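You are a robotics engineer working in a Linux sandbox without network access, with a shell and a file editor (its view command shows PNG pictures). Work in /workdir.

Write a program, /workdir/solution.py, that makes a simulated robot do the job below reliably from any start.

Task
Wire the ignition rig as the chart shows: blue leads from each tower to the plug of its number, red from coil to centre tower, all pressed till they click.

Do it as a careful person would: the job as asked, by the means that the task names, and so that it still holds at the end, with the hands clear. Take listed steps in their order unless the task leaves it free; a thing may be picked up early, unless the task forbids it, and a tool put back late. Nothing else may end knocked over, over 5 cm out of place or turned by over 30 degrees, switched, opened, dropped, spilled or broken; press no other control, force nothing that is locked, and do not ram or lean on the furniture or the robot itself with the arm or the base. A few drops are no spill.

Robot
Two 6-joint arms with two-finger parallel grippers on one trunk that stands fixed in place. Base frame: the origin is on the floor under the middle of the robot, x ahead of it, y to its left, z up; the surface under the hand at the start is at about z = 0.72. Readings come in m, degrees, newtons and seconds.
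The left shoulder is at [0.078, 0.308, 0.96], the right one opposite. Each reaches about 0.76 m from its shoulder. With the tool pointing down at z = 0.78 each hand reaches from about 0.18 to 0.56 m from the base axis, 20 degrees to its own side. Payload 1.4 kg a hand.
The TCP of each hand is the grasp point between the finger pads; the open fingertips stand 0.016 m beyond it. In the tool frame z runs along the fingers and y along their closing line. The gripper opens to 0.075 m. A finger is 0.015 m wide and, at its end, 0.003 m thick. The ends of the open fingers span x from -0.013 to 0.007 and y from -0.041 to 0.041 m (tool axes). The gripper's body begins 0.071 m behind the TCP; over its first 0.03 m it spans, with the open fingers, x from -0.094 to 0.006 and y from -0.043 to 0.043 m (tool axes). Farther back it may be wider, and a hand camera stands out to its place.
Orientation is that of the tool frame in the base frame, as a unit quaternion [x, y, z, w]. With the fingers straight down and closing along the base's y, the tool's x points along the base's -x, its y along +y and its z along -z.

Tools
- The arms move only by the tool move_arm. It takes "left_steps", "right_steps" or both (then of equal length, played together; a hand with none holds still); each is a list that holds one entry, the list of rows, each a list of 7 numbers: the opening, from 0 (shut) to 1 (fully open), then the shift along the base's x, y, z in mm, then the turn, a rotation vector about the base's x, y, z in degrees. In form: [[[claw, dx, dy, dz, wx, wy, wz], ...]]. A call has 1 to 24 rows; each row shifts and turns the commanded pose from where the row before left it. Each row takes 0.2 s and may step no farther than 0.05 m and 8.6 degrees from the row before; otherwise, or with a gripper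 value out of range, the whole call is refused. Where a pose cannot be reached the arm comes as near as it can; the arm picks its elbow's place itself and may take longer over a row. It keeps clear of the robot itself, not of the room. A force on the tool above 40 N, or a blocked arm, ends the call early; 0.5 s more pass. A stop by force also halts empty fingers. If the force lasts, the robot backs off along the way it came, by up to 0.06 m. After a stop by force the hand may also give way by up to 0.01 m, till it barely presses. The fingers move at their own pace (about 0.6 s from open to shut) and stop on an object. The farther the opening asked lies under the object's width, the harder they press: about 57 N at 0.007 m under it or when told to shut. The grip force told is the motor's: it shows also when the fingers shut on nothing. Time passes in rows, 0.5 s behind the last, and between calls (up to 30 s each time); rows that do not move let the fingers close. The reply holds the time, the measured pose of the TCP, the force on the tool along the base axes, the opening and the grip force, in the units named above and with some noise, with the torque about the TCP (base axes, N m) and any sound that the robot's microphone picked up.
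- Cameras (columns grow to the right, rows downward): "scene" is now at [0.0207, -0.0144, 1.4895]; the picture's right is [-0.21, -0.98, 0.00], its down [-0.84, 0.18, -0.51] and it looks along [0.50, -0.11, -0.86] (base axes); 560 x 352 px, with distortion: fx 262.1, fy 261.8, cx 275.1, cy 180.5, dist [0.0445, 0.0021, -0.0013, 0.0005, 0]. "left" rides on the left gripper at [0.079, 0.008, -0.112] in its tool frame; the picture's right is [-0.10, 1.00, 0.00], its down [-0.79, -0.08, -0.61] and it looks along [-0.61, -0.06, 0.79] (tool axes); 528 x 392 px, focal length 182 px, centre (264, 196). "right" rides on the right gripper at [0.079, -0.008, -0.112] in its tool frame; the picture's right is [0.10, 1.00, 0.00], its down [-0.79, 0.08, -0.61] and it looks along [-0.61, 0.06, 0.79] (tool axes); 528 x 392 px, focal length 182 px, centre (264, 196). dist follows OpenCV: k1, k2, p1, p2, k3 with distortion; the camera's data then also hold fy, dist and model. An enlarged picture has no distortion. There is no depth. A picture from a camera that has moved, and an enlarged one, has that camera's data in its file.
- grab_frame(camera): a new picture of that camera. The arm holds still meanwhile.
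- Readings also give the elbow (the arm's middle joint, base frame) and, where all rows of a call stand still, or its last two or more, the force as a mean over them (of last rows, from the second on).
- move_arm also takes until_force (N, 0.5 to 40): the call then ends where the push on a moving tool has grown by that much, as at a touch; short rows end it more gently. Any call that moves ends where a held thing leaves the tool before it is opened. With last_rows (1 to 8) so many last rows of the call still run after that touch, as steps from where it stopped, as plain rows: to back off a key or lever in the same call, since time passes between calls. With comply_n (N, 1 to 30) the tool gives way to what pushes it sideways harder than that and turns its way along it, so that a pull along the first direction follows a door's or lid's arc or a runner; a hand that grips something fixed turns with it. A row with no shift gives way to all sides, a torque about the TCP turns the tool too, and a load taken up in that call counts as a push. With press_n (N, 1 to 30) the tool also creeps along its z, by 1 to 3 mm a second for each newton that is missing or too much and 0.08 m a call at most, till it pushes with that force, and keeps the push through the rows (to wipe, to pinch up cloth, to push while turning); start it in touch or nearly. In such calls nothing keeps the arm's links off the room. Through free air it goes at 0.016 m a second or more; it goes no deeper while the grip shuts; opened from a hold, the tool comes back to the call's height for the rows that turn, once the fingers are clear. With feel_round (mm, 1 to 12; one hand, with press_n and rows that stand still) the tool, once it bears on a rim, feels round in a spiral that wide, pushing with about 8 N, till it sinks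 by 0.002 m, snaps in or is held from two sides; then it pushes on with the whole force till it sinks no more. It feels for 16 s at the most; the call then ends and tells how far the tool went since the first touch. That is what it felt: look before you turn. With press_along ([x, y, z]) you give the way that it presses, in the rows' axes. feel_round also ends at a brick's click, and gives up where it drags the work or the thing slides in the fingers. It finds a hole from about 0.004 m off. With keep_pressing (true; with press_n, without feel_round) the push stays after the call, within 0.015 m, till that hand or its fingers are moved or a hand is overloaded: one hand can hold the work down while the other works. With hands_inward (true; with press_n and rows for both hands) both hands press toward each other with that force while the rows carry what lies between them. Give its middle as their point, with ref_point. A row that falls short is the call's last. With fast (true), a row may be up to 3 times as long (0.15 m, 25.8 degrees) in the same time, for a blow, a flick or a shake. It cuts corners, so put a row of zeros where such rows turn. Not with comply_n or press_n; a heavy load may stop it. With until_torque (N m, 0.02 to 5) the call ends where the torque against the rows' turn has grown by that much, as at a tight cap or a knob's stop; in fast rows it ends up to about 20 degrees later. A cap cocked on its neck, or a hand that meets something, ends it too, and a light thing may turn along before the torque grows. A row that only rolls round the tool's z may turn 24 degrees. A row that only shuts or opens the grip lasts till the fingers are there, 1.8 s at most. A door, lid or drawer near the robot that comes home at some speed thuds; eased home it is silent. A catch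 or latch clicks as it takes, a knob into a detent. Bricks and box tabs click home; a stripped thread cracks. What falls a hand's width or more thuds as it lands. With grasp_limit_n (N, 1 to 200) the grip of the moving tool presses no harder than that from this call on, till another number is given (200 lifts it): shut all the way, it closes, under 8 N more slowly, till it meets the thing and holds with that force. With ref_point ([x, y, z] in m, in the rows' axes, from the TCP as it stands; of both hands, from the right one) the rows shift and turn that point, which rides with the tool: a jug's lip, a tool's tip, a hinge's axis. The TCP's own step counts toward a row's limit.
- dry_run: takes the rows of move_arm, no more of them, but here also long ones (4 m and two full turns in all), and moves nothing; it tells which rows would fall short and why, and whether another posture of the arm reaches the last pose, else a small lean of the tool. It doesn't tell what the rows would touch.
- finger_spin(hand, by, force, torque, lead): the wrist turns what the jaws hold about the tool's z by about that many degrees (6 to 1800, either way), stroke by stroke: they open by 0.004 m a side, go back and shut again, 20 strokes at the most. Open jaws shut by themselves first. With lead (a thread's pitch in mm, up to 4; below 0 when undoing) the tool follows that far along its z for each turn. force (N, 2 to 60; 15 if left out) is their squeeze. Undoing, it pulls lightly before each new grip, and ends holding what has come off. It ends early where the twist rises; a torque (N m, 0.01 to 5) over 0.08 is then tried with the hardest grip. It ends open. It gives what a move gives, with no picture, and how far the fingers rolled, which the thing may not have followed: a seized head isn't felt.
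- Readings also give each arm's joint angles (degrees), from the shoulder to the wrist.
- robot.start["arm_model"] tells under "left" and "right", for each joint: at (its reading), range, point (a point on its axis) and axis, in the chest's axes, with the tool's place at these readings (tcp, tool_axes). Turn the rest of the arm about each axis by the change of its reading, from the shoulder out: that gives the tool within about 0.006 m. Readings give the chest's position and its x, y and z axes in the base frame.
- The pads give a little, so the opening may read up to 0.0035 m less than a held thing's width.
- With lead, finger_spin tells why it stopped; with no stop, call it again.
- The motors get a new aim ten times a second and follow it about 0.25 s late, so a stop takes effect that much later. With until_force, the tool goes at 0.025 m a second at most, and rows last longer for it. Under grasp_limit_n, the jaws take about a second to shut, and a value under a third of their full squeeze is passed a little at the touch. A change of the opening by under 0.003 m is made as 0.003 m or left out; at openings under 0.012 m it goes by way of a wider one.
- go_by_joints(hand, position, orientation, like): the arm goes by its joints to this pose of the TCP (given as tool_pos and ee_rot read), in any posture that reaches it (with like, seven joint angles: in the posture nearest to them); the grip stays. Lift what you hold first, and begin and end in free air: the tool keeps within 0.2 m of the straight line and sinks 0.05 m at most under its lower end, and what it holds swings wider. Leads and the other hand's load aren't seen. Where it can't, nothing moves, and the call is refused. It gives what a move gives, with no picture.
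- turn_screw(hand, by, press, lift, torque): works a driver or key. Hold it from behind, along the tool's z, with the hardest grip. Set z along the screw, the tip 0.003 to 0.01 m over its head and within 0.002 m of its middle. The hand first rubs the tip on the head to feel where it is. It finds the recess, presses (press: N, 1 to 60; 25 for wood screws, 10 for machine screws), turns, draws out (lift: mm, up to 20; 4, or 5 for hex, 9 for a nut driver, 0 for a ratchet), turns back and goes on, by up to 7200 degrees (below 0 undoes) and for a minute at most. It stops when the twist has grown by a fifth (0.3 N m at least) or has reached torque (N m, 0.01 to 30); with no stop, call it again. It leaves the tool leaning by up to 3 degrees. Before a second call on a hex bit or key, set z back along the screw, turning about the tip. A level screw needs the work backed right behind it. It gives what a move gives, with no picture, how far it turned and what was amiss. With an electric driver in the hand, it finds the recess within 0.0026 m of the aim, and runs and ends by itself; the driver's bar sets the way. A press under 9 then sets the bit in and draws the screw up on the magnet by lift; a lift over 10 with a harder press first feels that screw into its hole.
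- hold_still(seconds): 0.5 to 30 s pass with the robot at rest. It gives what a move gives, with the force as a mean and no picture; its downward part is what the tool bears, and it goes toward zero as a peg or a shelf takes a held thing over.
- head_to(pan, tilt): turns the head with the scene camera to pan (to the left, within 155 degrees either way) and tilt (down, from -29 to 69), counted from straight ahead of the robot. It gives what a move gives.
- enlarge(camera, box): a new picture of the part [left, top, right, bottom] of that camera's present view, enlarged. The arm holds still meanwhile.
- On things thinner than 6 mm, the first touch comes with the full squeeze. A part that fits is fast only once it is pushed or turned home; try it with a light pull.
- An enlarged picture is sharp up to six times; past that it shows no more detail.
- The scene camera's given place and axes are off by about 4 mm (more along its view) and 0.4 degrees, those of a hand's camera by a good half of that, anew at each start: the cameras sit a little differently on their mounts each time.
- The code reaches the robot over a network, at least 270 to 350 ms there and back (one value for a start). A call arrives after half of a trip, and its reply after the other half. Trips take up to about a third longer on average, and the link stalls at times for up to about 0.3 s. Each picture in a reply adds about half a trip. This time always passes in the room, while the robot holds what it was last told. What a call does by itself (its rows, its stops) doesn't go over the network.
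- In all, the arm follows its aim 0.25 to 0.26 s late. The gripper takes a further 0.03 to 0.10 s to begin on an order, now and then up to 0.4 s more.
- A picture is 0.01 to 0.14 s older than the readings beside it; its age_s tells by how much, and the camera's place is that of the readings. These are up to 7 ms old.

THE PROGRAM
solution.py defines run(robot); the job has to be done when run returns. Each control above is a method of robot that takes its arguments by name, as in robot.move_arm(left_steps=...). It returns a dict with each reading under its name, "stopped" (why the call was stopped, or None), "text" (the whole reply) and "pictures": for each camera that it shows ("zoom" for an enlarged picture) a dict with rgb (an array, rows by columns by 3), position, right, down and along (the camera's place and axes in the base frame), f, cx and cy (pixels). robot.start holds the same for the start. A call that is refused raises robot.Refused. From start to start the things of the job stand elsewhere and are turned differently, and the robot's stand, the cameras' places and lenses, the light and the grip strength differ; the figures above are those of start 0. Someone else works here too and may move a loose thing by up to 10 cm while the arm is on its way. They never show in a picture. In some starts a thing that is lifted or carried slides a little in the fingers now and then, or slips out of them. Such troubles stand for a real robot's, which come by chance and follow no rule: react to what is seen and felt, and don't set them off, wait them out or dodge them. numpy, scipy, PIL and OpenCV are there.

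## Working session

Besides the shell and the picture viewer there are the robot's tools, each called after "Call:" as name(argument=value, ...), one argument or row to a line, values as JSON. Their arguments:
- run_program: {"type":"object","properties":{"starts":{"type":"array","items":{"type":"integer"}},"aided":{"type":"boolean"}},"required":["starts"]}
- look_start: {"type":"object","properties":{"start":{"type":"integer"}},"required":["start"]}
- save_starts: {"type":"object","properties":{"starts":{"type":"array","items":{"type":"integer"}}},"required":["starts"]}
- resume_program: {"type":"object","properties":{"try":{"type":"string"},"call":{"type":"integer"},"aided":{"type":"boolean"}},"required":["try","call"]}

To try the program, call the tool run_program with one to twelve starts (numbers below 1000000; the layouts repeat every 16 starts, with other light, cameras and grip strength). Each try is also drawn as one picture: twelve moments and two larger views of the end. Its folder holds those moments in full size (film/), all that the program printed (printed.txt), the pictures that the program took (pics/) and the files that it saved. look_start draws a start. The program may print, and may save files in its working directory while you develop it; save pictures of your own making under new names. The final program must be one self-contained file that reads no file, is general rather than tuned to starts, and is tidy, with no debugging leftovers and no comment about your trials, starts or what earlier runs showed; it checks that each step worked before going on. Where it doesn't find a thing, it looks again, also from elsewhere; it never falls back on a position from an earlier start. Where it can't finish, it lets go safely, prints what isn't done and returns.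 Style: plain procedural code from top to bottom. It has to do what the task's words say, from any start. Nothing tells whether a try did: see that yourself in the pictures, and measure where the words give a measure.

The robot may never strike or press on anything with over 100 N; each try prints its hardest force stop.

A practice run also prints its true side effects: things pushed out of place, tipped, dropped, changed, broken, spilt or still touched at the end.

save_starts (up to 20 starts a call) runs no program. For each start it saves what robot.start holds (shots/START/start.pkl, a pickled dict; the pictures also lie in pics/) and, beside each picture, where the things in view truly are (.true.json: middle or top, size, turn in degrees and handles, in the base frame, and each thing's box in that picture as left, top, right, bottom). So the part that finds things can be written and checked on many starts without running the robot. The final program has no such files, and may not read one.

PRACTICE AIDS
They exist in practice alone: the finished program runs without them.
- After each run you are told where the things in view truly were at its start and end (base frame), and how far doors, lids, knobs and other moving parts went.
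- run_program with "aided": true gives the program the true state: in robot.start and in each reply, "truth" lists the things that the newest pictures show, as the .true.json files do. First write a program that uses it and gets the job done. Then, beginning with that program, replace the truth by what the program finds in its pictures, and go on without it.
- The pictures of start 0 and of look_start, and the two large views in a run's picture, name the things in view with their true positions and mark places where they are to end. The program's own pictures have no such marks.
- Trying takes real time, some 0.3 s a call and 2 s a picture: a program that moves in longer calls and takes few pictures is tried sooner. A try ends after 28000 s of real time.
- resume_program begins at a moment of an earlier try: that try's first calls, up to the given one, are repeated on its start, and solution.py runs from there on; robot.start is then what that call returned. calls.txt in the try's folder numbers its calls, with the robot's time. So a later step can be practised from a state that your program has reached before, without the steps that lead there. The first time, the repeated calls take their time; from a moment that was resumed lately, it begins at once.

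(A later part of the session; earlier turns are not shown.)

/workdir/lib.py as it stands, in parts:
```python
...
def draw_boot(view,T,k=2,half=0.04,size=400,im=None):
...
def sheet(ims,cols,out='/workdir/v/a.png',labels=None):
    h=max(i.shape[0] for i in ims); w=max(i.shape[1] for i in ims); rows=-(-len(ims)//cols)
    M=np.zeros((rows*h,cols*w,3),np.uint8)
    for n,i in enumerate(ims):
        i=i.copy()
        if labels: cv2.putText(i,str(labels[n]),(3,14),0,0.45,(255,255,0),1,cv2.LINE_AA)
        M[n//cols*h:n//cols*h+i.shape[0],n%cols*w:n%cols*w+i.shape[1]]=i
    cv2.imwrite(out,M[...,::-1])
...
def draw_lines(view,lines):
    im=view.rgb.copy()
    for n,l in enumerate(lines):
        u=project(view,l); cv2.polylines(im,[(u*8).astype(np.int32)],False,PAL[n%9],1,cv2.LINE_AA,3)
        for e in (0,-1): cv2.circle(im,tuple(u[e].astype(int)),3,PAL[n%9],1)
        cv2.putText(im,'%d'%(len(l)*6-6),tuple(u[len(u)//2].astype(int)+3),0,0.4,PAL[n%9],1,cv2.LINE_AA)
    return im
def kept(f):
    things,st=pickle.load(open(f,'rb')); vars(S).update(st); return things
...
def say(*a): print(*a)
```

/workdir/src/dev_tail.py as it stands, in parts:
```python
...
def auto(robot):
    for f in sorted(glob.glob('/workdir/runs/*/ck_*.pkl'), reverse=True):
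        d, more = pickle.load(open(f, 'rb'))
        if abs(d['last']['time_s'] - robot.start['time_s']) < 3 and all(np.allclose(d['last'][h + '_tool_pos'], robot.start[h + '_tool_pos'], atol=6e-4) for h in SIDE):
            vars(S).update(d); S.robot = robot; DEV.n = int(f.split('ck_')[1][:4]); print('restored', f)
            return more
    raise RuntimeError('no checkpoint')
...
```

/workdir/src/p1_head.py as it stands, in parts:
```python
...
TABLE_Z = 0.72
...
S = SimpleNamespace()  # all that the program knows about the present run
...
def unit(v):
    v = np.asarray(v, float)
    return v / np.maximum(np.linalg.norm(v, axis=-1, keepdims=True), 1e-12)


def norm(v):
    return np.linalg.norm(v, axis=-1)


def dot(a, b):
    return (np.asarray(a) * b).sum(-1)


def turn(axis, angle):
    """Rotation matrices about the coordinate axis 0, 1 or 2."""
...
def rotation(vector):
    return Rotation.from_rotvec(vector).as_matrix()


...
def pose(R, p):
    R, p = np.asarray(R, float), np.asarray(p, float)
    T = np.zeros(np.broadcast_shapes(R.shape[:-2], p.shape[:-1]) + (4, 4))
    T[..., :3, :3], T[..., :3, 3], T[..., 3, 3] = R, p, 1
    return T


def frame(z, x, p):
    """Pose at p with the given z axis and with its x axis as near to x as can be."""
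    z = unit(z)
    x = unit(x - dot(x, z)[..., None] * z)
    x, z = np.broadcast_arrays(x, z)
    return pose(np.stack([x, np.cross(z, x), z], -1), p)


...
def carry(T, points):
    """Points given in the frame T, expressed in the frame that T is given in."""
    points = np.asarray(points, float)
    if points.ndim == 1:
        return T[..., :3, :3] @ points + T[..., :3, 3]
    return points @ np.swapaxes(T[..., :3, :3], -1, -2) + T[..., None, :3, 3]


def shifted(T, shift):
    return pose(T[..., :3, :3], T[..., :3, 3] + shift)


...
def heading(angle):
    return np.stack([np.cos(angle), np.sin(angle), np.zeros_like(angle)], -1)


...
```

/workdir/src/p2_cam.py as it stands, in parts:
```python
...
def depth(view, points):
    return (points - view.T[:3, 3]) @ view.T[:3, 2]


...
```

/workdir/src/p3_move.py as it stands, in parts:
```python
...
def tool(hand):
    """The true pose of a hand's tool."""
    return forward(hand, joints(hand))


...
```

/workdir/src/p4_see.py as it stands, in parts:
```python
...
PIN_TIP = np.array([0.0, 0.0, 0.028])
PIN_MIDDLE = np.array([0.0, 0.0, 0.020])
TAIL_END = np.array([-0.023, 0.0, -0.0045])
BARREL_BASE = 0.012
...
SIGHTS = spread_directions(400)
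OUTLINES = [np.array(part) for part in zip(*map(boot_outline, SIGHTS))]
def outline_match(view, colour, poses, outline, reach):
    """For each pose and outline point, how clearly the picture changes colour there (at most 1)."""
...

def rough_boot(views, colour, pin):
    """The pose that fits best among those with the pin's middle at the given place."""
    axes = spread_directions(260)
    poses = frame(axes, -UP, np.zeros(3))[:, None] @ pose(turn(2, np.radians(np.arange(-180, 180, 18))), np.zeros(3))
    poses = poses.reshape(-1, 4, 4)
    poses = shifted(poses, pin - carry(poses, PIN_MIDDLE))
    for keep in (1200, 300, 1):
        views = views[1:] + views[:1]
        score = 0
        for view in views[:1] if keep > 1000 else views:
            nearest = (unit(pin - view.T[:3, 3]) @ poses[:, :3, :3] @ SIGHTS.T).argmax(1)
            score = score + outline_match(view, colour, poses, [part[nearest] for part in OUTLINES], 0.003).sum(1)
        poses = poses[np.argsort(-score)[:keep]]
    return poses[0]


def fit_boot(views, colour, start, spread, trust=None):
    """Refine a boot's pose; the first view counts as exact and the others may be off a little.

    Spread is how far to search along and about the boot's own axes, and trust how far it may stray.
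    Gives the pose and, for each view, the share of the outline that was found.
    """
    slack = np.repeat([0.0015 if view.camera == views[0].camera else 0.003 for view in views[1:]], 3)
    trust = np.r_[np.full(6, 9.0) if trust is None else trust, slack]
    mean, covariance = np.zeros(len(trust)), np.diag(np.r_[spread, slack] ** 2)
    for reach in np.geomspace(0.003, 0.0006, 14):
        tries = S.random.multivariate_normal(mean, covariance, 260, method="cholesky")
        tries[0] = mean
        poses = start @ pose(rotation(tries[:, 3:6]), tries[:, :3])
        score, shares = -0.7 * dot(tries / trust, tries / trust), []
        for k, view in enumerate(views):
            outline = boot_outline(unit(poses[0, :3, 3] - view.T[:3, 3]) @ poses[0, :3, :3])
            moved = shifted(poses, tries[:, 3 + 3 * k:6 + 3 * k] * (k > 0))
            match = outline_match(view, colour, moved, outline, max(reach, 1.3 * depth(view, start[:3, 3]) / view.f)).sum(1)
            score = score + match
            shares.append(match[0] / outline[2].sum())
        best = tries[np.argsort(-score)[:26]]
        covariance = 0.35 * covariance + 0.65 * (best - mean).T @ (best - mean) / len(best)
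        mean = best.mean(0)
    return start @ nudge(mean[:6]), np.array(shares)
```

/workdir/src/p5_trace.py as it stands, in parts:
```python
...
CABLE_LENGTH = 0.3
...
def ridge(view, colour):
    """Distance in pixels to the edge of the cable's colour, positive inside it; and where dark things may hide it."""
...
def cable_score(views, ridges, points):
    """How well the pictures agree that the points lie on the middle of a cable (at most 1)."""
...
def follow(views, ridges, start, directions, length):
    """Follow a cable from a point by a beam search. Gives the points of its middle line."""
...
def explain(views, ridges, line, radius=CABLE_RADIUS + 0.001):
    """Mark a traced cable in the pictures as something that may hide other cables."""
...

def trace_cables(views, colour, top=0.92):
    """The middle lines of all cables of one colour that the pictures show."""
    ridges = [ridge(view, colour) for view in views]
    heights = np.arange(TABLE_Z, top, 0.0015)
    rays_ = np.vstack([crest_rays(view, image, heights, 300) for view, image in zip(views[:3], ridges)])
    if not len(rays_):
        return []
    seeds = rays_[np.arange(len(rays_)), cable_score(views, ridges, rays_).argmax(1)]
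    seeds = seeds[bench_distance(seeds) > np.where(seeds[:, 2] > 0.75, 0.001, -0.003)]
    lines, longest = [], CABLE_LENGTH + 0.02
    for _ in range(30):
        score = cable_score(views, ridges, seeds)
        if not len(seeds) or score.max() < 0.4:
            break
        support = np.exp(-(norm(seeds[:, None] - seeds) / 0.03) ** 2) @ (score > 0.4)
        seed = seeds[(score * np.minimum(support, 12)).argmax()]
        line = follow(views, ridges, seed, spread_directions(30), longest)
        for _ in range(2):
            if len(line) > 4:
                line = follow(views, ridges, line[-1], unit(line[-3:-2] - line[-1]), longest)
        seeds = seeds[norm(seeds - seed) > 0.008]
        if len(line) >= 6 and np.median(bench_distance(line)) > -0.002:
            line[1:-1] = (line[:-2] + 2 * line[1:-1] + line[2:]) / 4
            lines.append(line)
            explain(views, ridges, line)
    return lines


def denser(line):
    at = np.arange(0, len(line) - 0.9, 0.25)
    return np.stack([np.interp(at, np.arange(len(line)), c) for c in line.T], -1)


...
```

View /workdir/v/b.png

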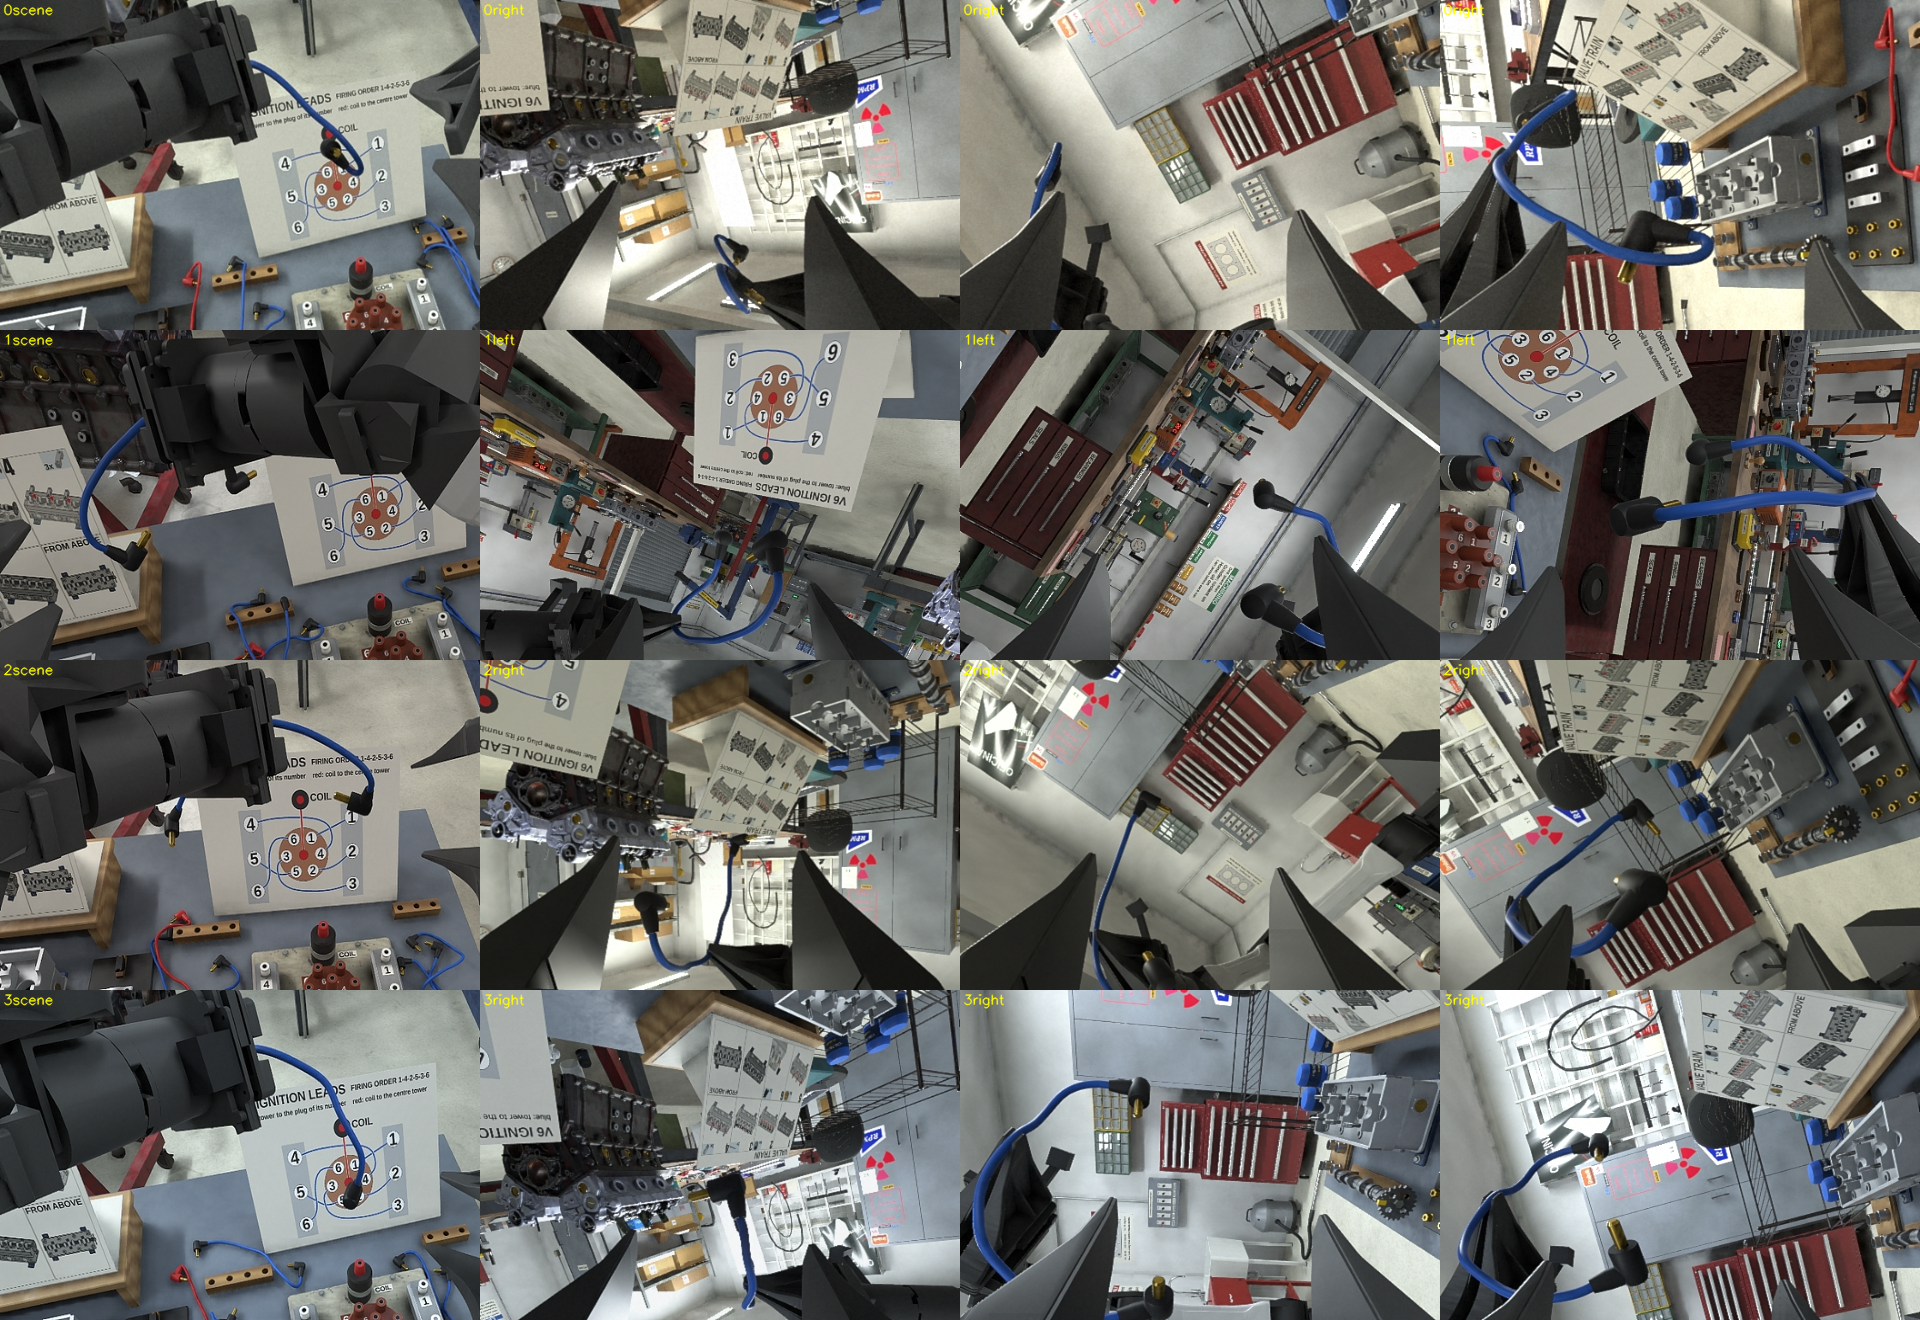

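View /workdir/v/a.png

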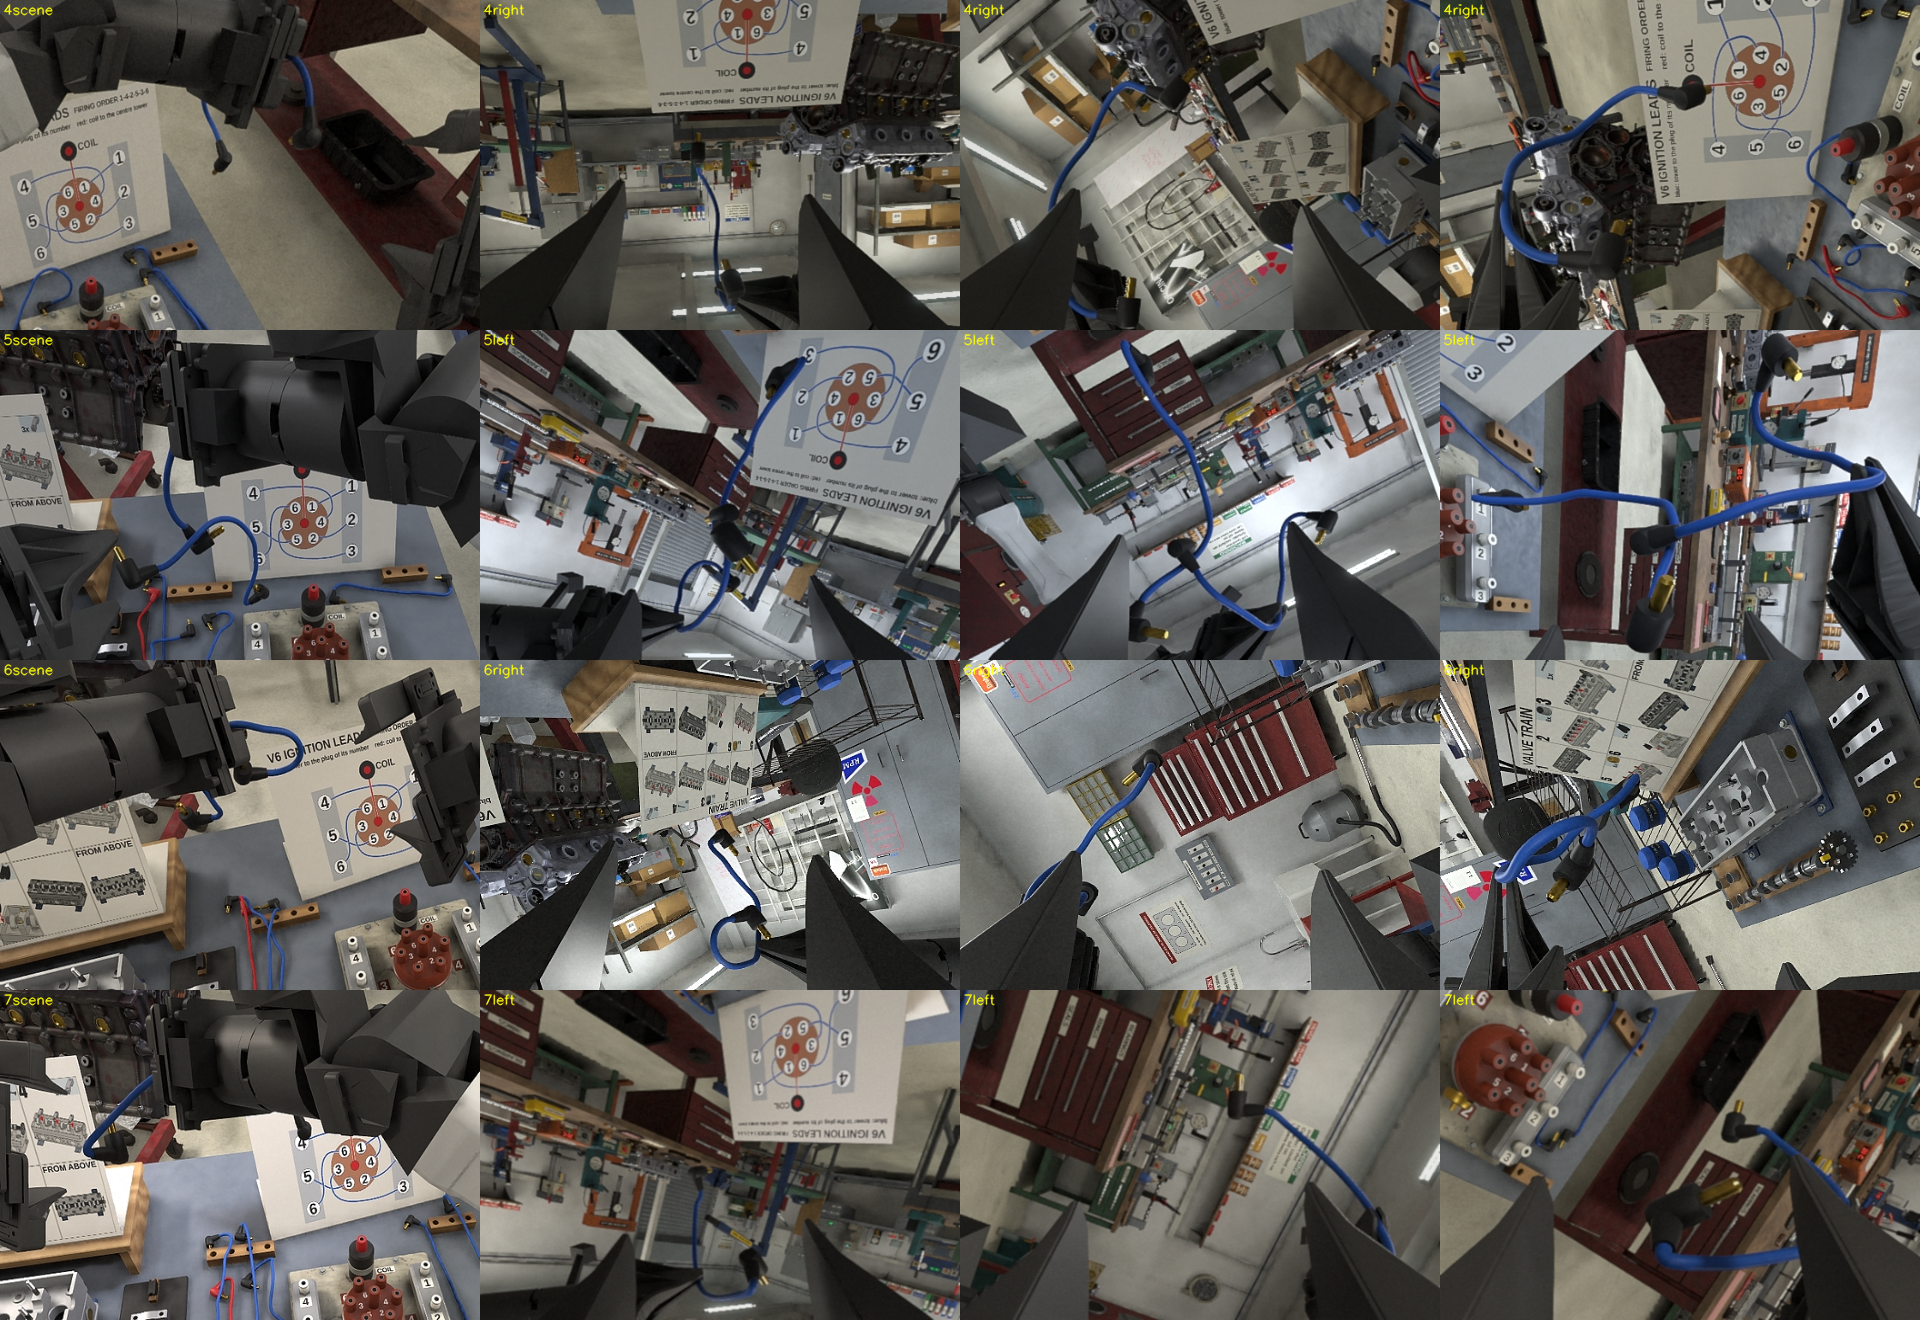

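```bash
cd /workdir
python3 - <<'E'
s=open('src/p4_see.py').read()
a=s.index('def rough_boot'); b=s.index('def fit_boot')
s=s[:a]+'''def likely_boots(views, colour, poses, count):
    """The few poses, all unlike each other, that fit the pictures best."""
    score = 0
    for view in views:
        nearest = (dot((unit(poses[:, :3, 3] - view.T[:3, 3]))[:, None], np.swapaxes(poses[:, :3, :3], 1, 2)) @ SIGHTS.T).argmax(1)
        score = score + outline_match(view, colour, poses, [part[nearest] for part in OUTLINES], 0.003).sum(1)
    found = []
    for _ in range(count):
        found.append(poses[score.argmax()])
        score[norm(carry(poses, PIN_TIP) - carry(found[-1], PIN_TIP)) < 0.015] = -np.inf
    return found


'''+s[b:]
s=s.replace('PIN_MIDDLE = np.array([0.0, 0.0, 0.020])\n','')
open('src/p4_see.py','w').write(s)
s=open('src/p5_trace.py').read()
s=s.replace('''def trace_cables(views, colour, top=0.92):
    """The middle lines of all cables of one colour that the pictures show."""
    ridges = [ridge(view, colour) for view in views]
    heights = np.arange(TABLE_Z, top, 0.0015)
''','''def trace_cables(views, colour, low=TABLE_Z, high=0.92, known=()):
    """The middle lines of the cables of one colour that the pictures show between two heights, but for known ones."""
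    ridges = [ridge(view, colour) for view in views]
    for line in known:
        explain(views, ridges, line)
    heights = np.arange(low, high, 0.0015)
''')
open('src/p5_trace.py','w').write(s)
s=open('src/p8_air.py').read()
s+='''

def trace_from_hand(views, holder, colour):
    """The cable's parts from the holder's fingers outward; the pictures are shifted to agree on them."""
    T = tool(holder)
    if holder in S.held:
        T = T @ S.held[holder]
        start, ways = carry(T, TAIL_END), [-T[:3, 0]]
    else:
        start, ways = carry(T, [0, 0, 0.007]), [-T[:3, 0], T[:3, 0]]
    fans = [SIGHTS[SIGHTS @ way > 0.75] for way in ways]
    ridges = [ridge(view, colour) for view in views]
    steps = np.array([(x, y) for x in range(-6, 7) for y in range(-6, 7)]) * 0.0008
    for leeway in (0.002, 0.001, 0.0):
        widened = [image + np.float32([leeway * view.f / depth(view, start), 0]) for view, image in zip(views, ridges)]
        parts = [follow(views, widened, start, fan, CABLE_LENGTH + 0.04) for fan in fans]
        for view, image in zip(views, ridges) if leeway else []:
            shifts = steps @ view.T[:3, :2].T
            fit = cable_score([view], [image], np.vstack(parts) - shifts[:, None]).clip(-0.5).mean(1)
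            view.T = shifted(view.T, shifts[(fit - 0.03 * (norm(shifts) / view.slack) ** 2).argmax()])
    return parts


def boot_at_end(views, colour, line):
    """The boot at the far end of a traced cable, or None."""
    if len(line) < 5:
        return None
    line = denser(np.vstack([line, line[-1] + np.outer([1, 2], line[-1] - line[-3]) / 2]))[::2]
    k = np.arange(max(len(line) - (10 if colour == "blue" else 20), 4), len(line))
    ends = frame(line[k] - line[k - 4], np.array([0.3, 0.5, 0.8]), line[k])
    bends = rotation(np.vstack([np.zeros(3), 0.35 * heading(np.arange(6) * np.pi / 3)]))
    turns = (bends[:, None] @ turn(2, np.radians(np.arange(0, 360, 15))) @ turn(1, -np.pi / 2)).reshape(-1, 3, 3)
    poses = (ends[:, None] @ pose(turns, -turns @ TAIL_END)).reshape(-1, 4, 4)
    fits = [fit_boot(views, colour, start, np.r_[[0.003] * 3, [0.2] * 3]) for start in likely_boots(views, colour, poses, 3)]
    B, shares = max(fits, key=lambda fit: fit[1].sum())
    say('   boot', [f[1].round(2) for f in fits])
    return B
'''
open('src/p8_air.py','w').write(s)
E
cat > t15.py <<'E'
from lib import *
ims=[];lab=[]
for s in sys.argv[2:]:
  for f in sorted(glob.glob(f'runs/{sys.argv[1]}_start{s}/keep*air.pkl')):
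    V,h,c=kept(f)[:3]; t=time.time()
    T0=[v.T for v in V]
    P=trace_from_hand(V,h,c); t1=time.time()-t
    print(s,f[-12:-8],c,[len(p)*6-6 for p in P],[round(norm(v.T[:3,3]-a[:3,3])*1000,1) for v,a in zip(V,T0)])
    B=[boot_at_end(V,c,p) for p in P]; t2=time.time()-t
    X=[l for col in ('blue','red') for l in trace_cables(V,col,0.88,tool(h)[2,3],P)]
    print('  extra',[(len(l)*6-6,l.mean(0).round(2)) for l in X],'%.1f %.1f %.1f'%(t1,t2,time.time()-t))
    for v in (V+V)[:4]:
        im=cv2.resize(draw_lines(v,P+X),(240,165),interpolation=cv2.INTER_AREA); ims.append(im); lab.append(s+v.camera)
    row=[draw_boot(v,b,size=120,half=.035) if b is not None else np.zeros((120,120,3),np.uint8) for b in (B+[None])[:2] for v in (V+V)[:4]]
    ims+= [np.hstack(row[k:k+2]) for k in (0,2,4,6)]; lab+=['']*4
sheet(ims,8,labels=lab)
E
python3 t15.py 018 0 1 2 3 4 5 6 7
```

```text
0 0079 blue [168, 132] [np.float64(0.0), np.float64(1.1), np.float64(1.1), np.float64(0.8)]
   boot [array([-0.03,  0.28,  0.  , -0.06]), array([-0.04,  0.21,  0.  ,  0.15]), array([-0.06,  0.23, -0.04,  0.08])]
   boot [array([-0.04,  0.72,  0.18,  0.09]), array([-0.06,  0.76,  0.38,  0.22]), array([-0.06,  0.72,  0.51,  0.22])]
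  extra [(318, array([1.28, 3.15, 0.88])), (318, array([1.19, 3.18, 0.86])), (318, array([1.23, 3.37, 0.89])), (318, array([1.25, 3.19, 0.87])), (318, array([1.28, 3.19, 0.86])), (318, array([1.22, 3.18, 0.87])), (318, array([1.74, 4.49, 0.89])), (318, array([1.3 , 3.37, 0.93])), (318, array([1.17, 3.03, 0.95])), (318, array([1.13, 2.72, 0.98])), (318, array([2.68, 3.91, 1.2 ])), (312, array([0.34, 1.3 , 0.9 ])), (318, array([2.52, 3.64, 1.13])), (318, array([0.18, 1.12, 0.93])), (318, array([2.66, 3.92, 1.21])), (312, array([0.36, 1.1 , 0.96])), (318, array([0.22, 1.25, 0.9 ])), (132, array([0.26, 0.76, 0.96])), (318, array([0.4 , 1.79, 0.95])), (294, array([0.26, 0.98, 0.97])), (246, array([0.22, 0.92, 0.91])), (318, array([0.09, 1.99, 0.94])), (318, array([0.25, 0.76, 1.02])), (318, array([-0.03,  3.03,  0.86])), (318, array([2.51, 3.64, 1.16])), (318, array([1.13, 2.86, 1.27])), (318, array([0.15, 2.01, 0.94])), (270, array([0.23, 1.05, 0.96])), (204, array([0.27, 1.01, 0.96])), (318, array([0.29, 1.48, 1.03])), (318, array([0.04, 2.02, 0.94])), (318, array([0.31, 1.12, 1.04])), (318, array([1.84, 3.  , 0.9 ])), (318, array([0.31, 1.5 , 1.02])), (318, array([1.73, 3.02, 0.96])), (318, array([ 3.78, 12.83,  1.24])), (318, array([2.69, 3.9 , 1.21])), (264, array([0.36, 1.56, 0.91]))] 0.3 1.2 8.7
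1 0078 blue [186, 0] [np.float64(1.8), np.float64(1.6), np.float64(1.8), np.float64(5.7)]
   boot [array([0.9 , 0.74, 0.66, 0.49]), array([0.89, 0.72, 0.67, 0.49]), array([0.89, 0.74, 0.63, 0.5 ])]
  extra [(90, array([0.45, 0.03, 1.23])), (318, array([ 1.33, -3.64,  0.89])), (60, array([ 0.38, -0.11,  0.98])), (318, array([ 1.05, -1.77,  0.95])), (60, array([ 0.37, -0.11,  0.99])), (318, array([ 0.85, -1.82,  1.09])), (318, array([ 1.84, -3.59,  1.49])), (318, array([ 1.44, -3.59,  0.92])), (318, array([ 0.85, -1.98,  0.96])), (36, array([ 0.32, -0.27,  0.9 ])), (288, array([ 0.77, -1.59,  1.08])), (318, array([ 1.43, -1.79,  0.91])), (318, array([ 0.29, -0.43,  0.89])), (318, array([ 1.03, -1.76,  0.95])), (288, array([ 0.83, -1.87,  1.05])), (318, array([ 0.84, -1.93,  0.99])), (318, array([ 1.55, -3.65,  0.89])), (318, array([ 0.85, -1.97,  0.98])), (264, array([ 0.87, -1.95,  1.08])), (318, array([ 1.46, -1.83,  0.91])), (318, array([ 1.44, -3.5 ,  0.92])), (318, array([ 0.97, -0.6 ,  0.95])), (258, array([ 0.29, -0.38,  0.88])), (318, array([ 1.06, -1.75,  0.96])), (42, array([ 0.48, -0.21,  0.93])), (318, array([ 1.52, -3.53,  0.91])), (288, array([ 0.26, -0.56,  0.91]))] 0.2 0.7 5.3
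2 0079 blue [150, 150] [np.float64(0.0), np.float64(0.0), np.float64(1.6), np.float64(1.1)]
   boot [array([0.94, 0.6 , 0.2 , 0.57]), array([0.94, 0.6 , 0.17, 0.53]), array([0.94, 0.55, 0.06, 0.56])]
   boot [array([0.82, 0.79, 0.87, 0.86]), array([0.81, 0.78, 0.86, 0.87]), array([0.82, 0.79, 0.87, 0.85])]
  extra [(318, array([1.12, 3.02, 0.89])), (258, array([0.46, 0.51, 0.95])), (318, array([1.11, 2.87, 0.9 ])), (192, array([0.53, 0.74, 0.86])), (174, array([0.46, 0.54, 0.94])), (318, array([1.22, 3.47, 0.9 ])), (318, array([1.04, 2.51, 0.95])), (318, array([1.2 , 3.25, 0.94])), (318, array([1.16, 3.25, 0.87])), (318, array([1.27, 3.66, 0.87])), (318, array([0.46, 0.75, 0.88])), (318, array([1.36, 3.64, 0.92])), (318, array([1.2 , 2.93, 1.01])), (318, array([1.34, 3.42, 0.96])), (318, array([0.23, 0.96, 0.94])), (318, array([2.51, 3.74, 1.18])), (318, array([0.26, 0.96, 0.93])), (318, array([0.27, 1.77, 0.95])), (318, array([-0.17,  3.12,  0.86])), (318, array([0.29, 1.79, 0.89])), (300, array([0.35, 1.15, 0.91])), (186, array([0.36, 1.23, 0.95])), (318, array([0.17, 1.27, 0.86])), (126, array([0.32, 0.88, 0.94])), (318, array([0.25, 1.78, 0.95])), (318, array([0.33, 4.47, 1.28])), (318, array([1.5 , 4.02, 1.1 ])), (318, array([2.14, 7.21, 1.17])), (318, array([2.29, 7.73, 1.09])), (318, array([1.12, 2.9 , 1.26])), (318, array([1.04, 2.93, 1.12])), (210, array([0.31, 0.75, 0.99])), (318, array([1.14, 3.04, 1.29])), (318, array([0.26, 1.02, 0.93])), (318, array([0.29, 1.81, 0.95])), (318, array([-0.32,  5.4 ,  0.89])), (318, array([0.23, 1.81, 0.89])), (318, array([0.22, 1.8 , 0.95])), (318, array([0.12, 1.75, 0.96])), (318, array([3.04, 4.7 , 1.13])), (318, array([-0.29,  4.82,  0.94])), (318, array([0.2 , 1.86, 0.95])), (318, array([-0.45,  4.7 ,  1.2 ]))] 0.2 1.2 9.7
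3 0080 blue [192, 108] [np.float64(0.8), np.float64(2.9), np.float64(3.3), np.float64(2.5)]
   boot [array([0.7 , 0.83, 0.67, 0.82]), array([0.3 , 0.73, 0.59, 0.65]), array([0.71, 0.84, 0.66, 0.81])]
   boot [array([-0.15,  0.19,  0.8 ,  0.68]), array([-0.12,  0.07,  0.83,  0.27]), array([-0.09,  0.55,  0.65,  0.71])]
  extra [(318, array([0.48, 0.69, 0.87])), (318, array([0.46, 0.62, 0.88])), (162, array([0.41, 0.42, 0.93])), (318, array([1.05, 2.83, 0.89])), (318, array([1.2 , 3.61, 0.88])), (318, array([1.09, 2.87, 0.96])), (318, array([0.46, 0.6 , 0.9 ])), (318, array([1.09, 3.01, 0.94])), (318, array([1.03, 2.82, 0.9 ])), (318, array([1.11, 2.93, 0.88])), (318, array([1.18, 3.29, 0.93])), (318, array([1.1 , 3.06, 0.9 ])), (318, array([1.04, 2.71, 0.9 ])), (318, array([1.01, 2.46, 0.99])), (318, array([1.13, 3.29, 0.92])), (318, array([1.22, 3.25, 0.94])), (318, array([1.1 , 3.07, 0.87])), (318, array([0.24, 0.76, 1.04])), (108, array([0.26, 0.08, 1.03])), (318, array([0.28, 0.76, 0.98])), (318, array([0.27, 0.97, 1.02])), (306, array([0.31, 0.48, 0.95])), (318, array([0.22, 3.69, 1.34])), (318, array([0.28, 3.14, 0.88])), (204, array([0.31, 0.55, 0.99])), (318, array([-0.21,  3.2 ,  0.86])), (318, array([0.25, 0.87, 1.03])), (318, array([-0.13,  3.17,  0.86])), (318, array([-0.12,  3.37,  1.33])), (318, array([-0.09,  4.98,  0.9 ])), (318, array([1.72, 5.56, 1.3 ])), (318, array([0.9 , 2.23, 1.13])), (36, array([0.25, 0.12, 1.03])), (318, array([0.1 , 3.71, 1.35])), (318, array([0.14, 5.06, 0.92])), (318, array([4.01, 6.57, 1.2 ])), (318, array([1.28, 4.19, 1.08])), (318, array([0.88, 2.19, 1.15])), (318, array([1.16, 3.35, 1.29])), (318, array([1.29, 4.16, 1.15])), (318, array([-0.1 ,  3.69,  1.34])), (318, array([-0.32,  4.87,  0.86])), (318, array([-0.03,  2.89,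  0.89])), (318, array([-0.43,  5.66,  0.9 ])), (318, array([0.25, 3.41, 1.19])), (318, array([0.31, 3.17, 0.86])), (318, array([-0.66,  7.31,  0.86]))] 0.2 1.3 10.8
4 0079 blue [66, 0] [np.float64(2.4), np.float64(0.0), np.float64(0.8), np.float64(0.8)]
   boot [array([0.43, 0.47, 0.54, 0.45]), array([0.38, 0.43, 0.53, 0.39]), array([0.42, 0.48, 0.54, 0.45])]
  extra [(168, array([0.54, 0.15, 1.19])), (318, array([1.49, 5.15, 1.14])), (306, array([ 0.64, -0.04,  1.05])), (60, array([0.99, 0.09, 1.09])), (318, array([0.41, 2.57, 0.86]))] 0.2 0.7 1.8
5 0082 blue [150, 18] [np.float64(1.1), np.float64(1.6), np.float64(0.8), np.float64(2.5)]
   boot [array([0.85, 0.36, 0.68, 0.68]), array([0.85, 0.32, 0.68, 0.69]), array([0.85, 0.35, 0.73, 0.7 ])]
  extra [(282, array([0.39, 0.04, 1.1 ])), (318, array([ 1.71, -4.13,  1.18])), (318, array([ 1.95, -4.84,  1.13])), (318, array([ 1.52, -3.58,  0.97])), (318, array([ 0.95, -1.83,  0.97])), (318, array([ 0.95, -1.86,  1.05])), (318, array([ 0.97, -1.91,  0.95])), (318, array([ 1.4 , -3.08,  1.  ]))] 0.2 0.7 2.4
6 0090 blue [144, 198] [np.float64(1.6), np.float64(1.8), np.float64(0.0), np.float64(1.1)]
   boot [array([0.51, 0.86, 0.21, 0.81]), array([0.52, 0.86, 0.21, 0.82]), array([0.75, 0.33, 0.08, 0.3 ])]
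   boot [array([0.84, 0.94, 0.71, 0.15]), array([0.06, 0.6 , 0.31, 0.46]), array([0.88, 0.91, 0.73, 0.16])]
  extra [(318, array([1.25, 3.01, 0.87])), (318, array([0.99, 2.13, 1.  ])), (318, array([1.23, 3.05, 0.87])), (318, array([1.18, 2.7 , 0.9 ])), (318, array([1.15, 2.73, 0.96])), (318, array([1.01, 2.13, 0.99])), (318, array([1.17, 2.6 , 0.91])), (318, array([1.23, 3.01, 0.86])), (312, array([1.03, 2.14, 0.99])), (318, array([0.3 , 0.96, 0.99])), (318, array([0.32, 1.22, 0.92])), (318, array([0.3 , 0.96, 0.91])), (318, array([0.33, 1.26, 0.9 ])), (300, array([0.41, 1.05, 0.94])), (318, array([0.27, 0.91, 1.04])), (318, array([0.27, 0.89, 0.93])), (318, array([0.27, 0.9 , 0.97])), (318, array([0.31, 1.28, 1.05])), (318, array([0.22, 1.3 , 0.91])), (30, array([ 0.39, -0.12,  1.06])), (318, array([0.39, 1.99, 0.93])), (318, array([1.44, 3.66, 1.29])), (318, array([0.3 , 1.13, 0.92])), (318, array([0.35, 1.97, 0.94])), (318, array([0.4 , 0.99, 0.91])), (318, array([1.62, 2.48, 0.92])), (318, array([0.39, 2.05, 0.86])), (318, array([0.32, 4.03, 0.91])), (318, array([0.25, 1.86, 0.95])), (318, array([0.31, 1.56, 1.05])), (318, array([0.32, 1.49, 0.92])), (318, array([0.41, 4.29, 0.86])), (312, array([0.25, 1.34, 0.99])), (318, array([0.3 , 1.36, 0.94])), (318, array([0.22, 2.03, 0.92])), (318, array([0.32, 1.96, 0.94])), (318, array([1.78, 2.86, 0.86]))] 0.3 1.3 9.3
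7 0091 blue [0, 138] [np.float64(0.0), np.float64(0.0), np.float64(1.8), np.float64(1.6)]
   boot [array([-0.  ,  0.29,  0.13,  0.15]), array([-0.01,  0.14,  0.16,  0.09]), array([ 0.08, -0.01,  0.25, -0.01])]
  extra [(318, array([ 1.47, -3.14,  0.91])), (318, array([ 1.5 , -3.2 ,  0.91])), (318, array([ 1.11, -2.23,  0.94])), (312, array([ 1.09, -2.12,  1.04])), (318, array([ 1.11, -2.22,  0.97])), (318, array([ 1.13, -2.3 ,  0.92])), (312, array([ 1.16, -2.35,  0.94])), (318, array([ 1.13, -2.26,  0.96])), (318, array([ 1.71, -3.71,  0.9 ])), (78, array([ 0.36, -0.89,  0.88]))] 0.2 0.8 2.9
```

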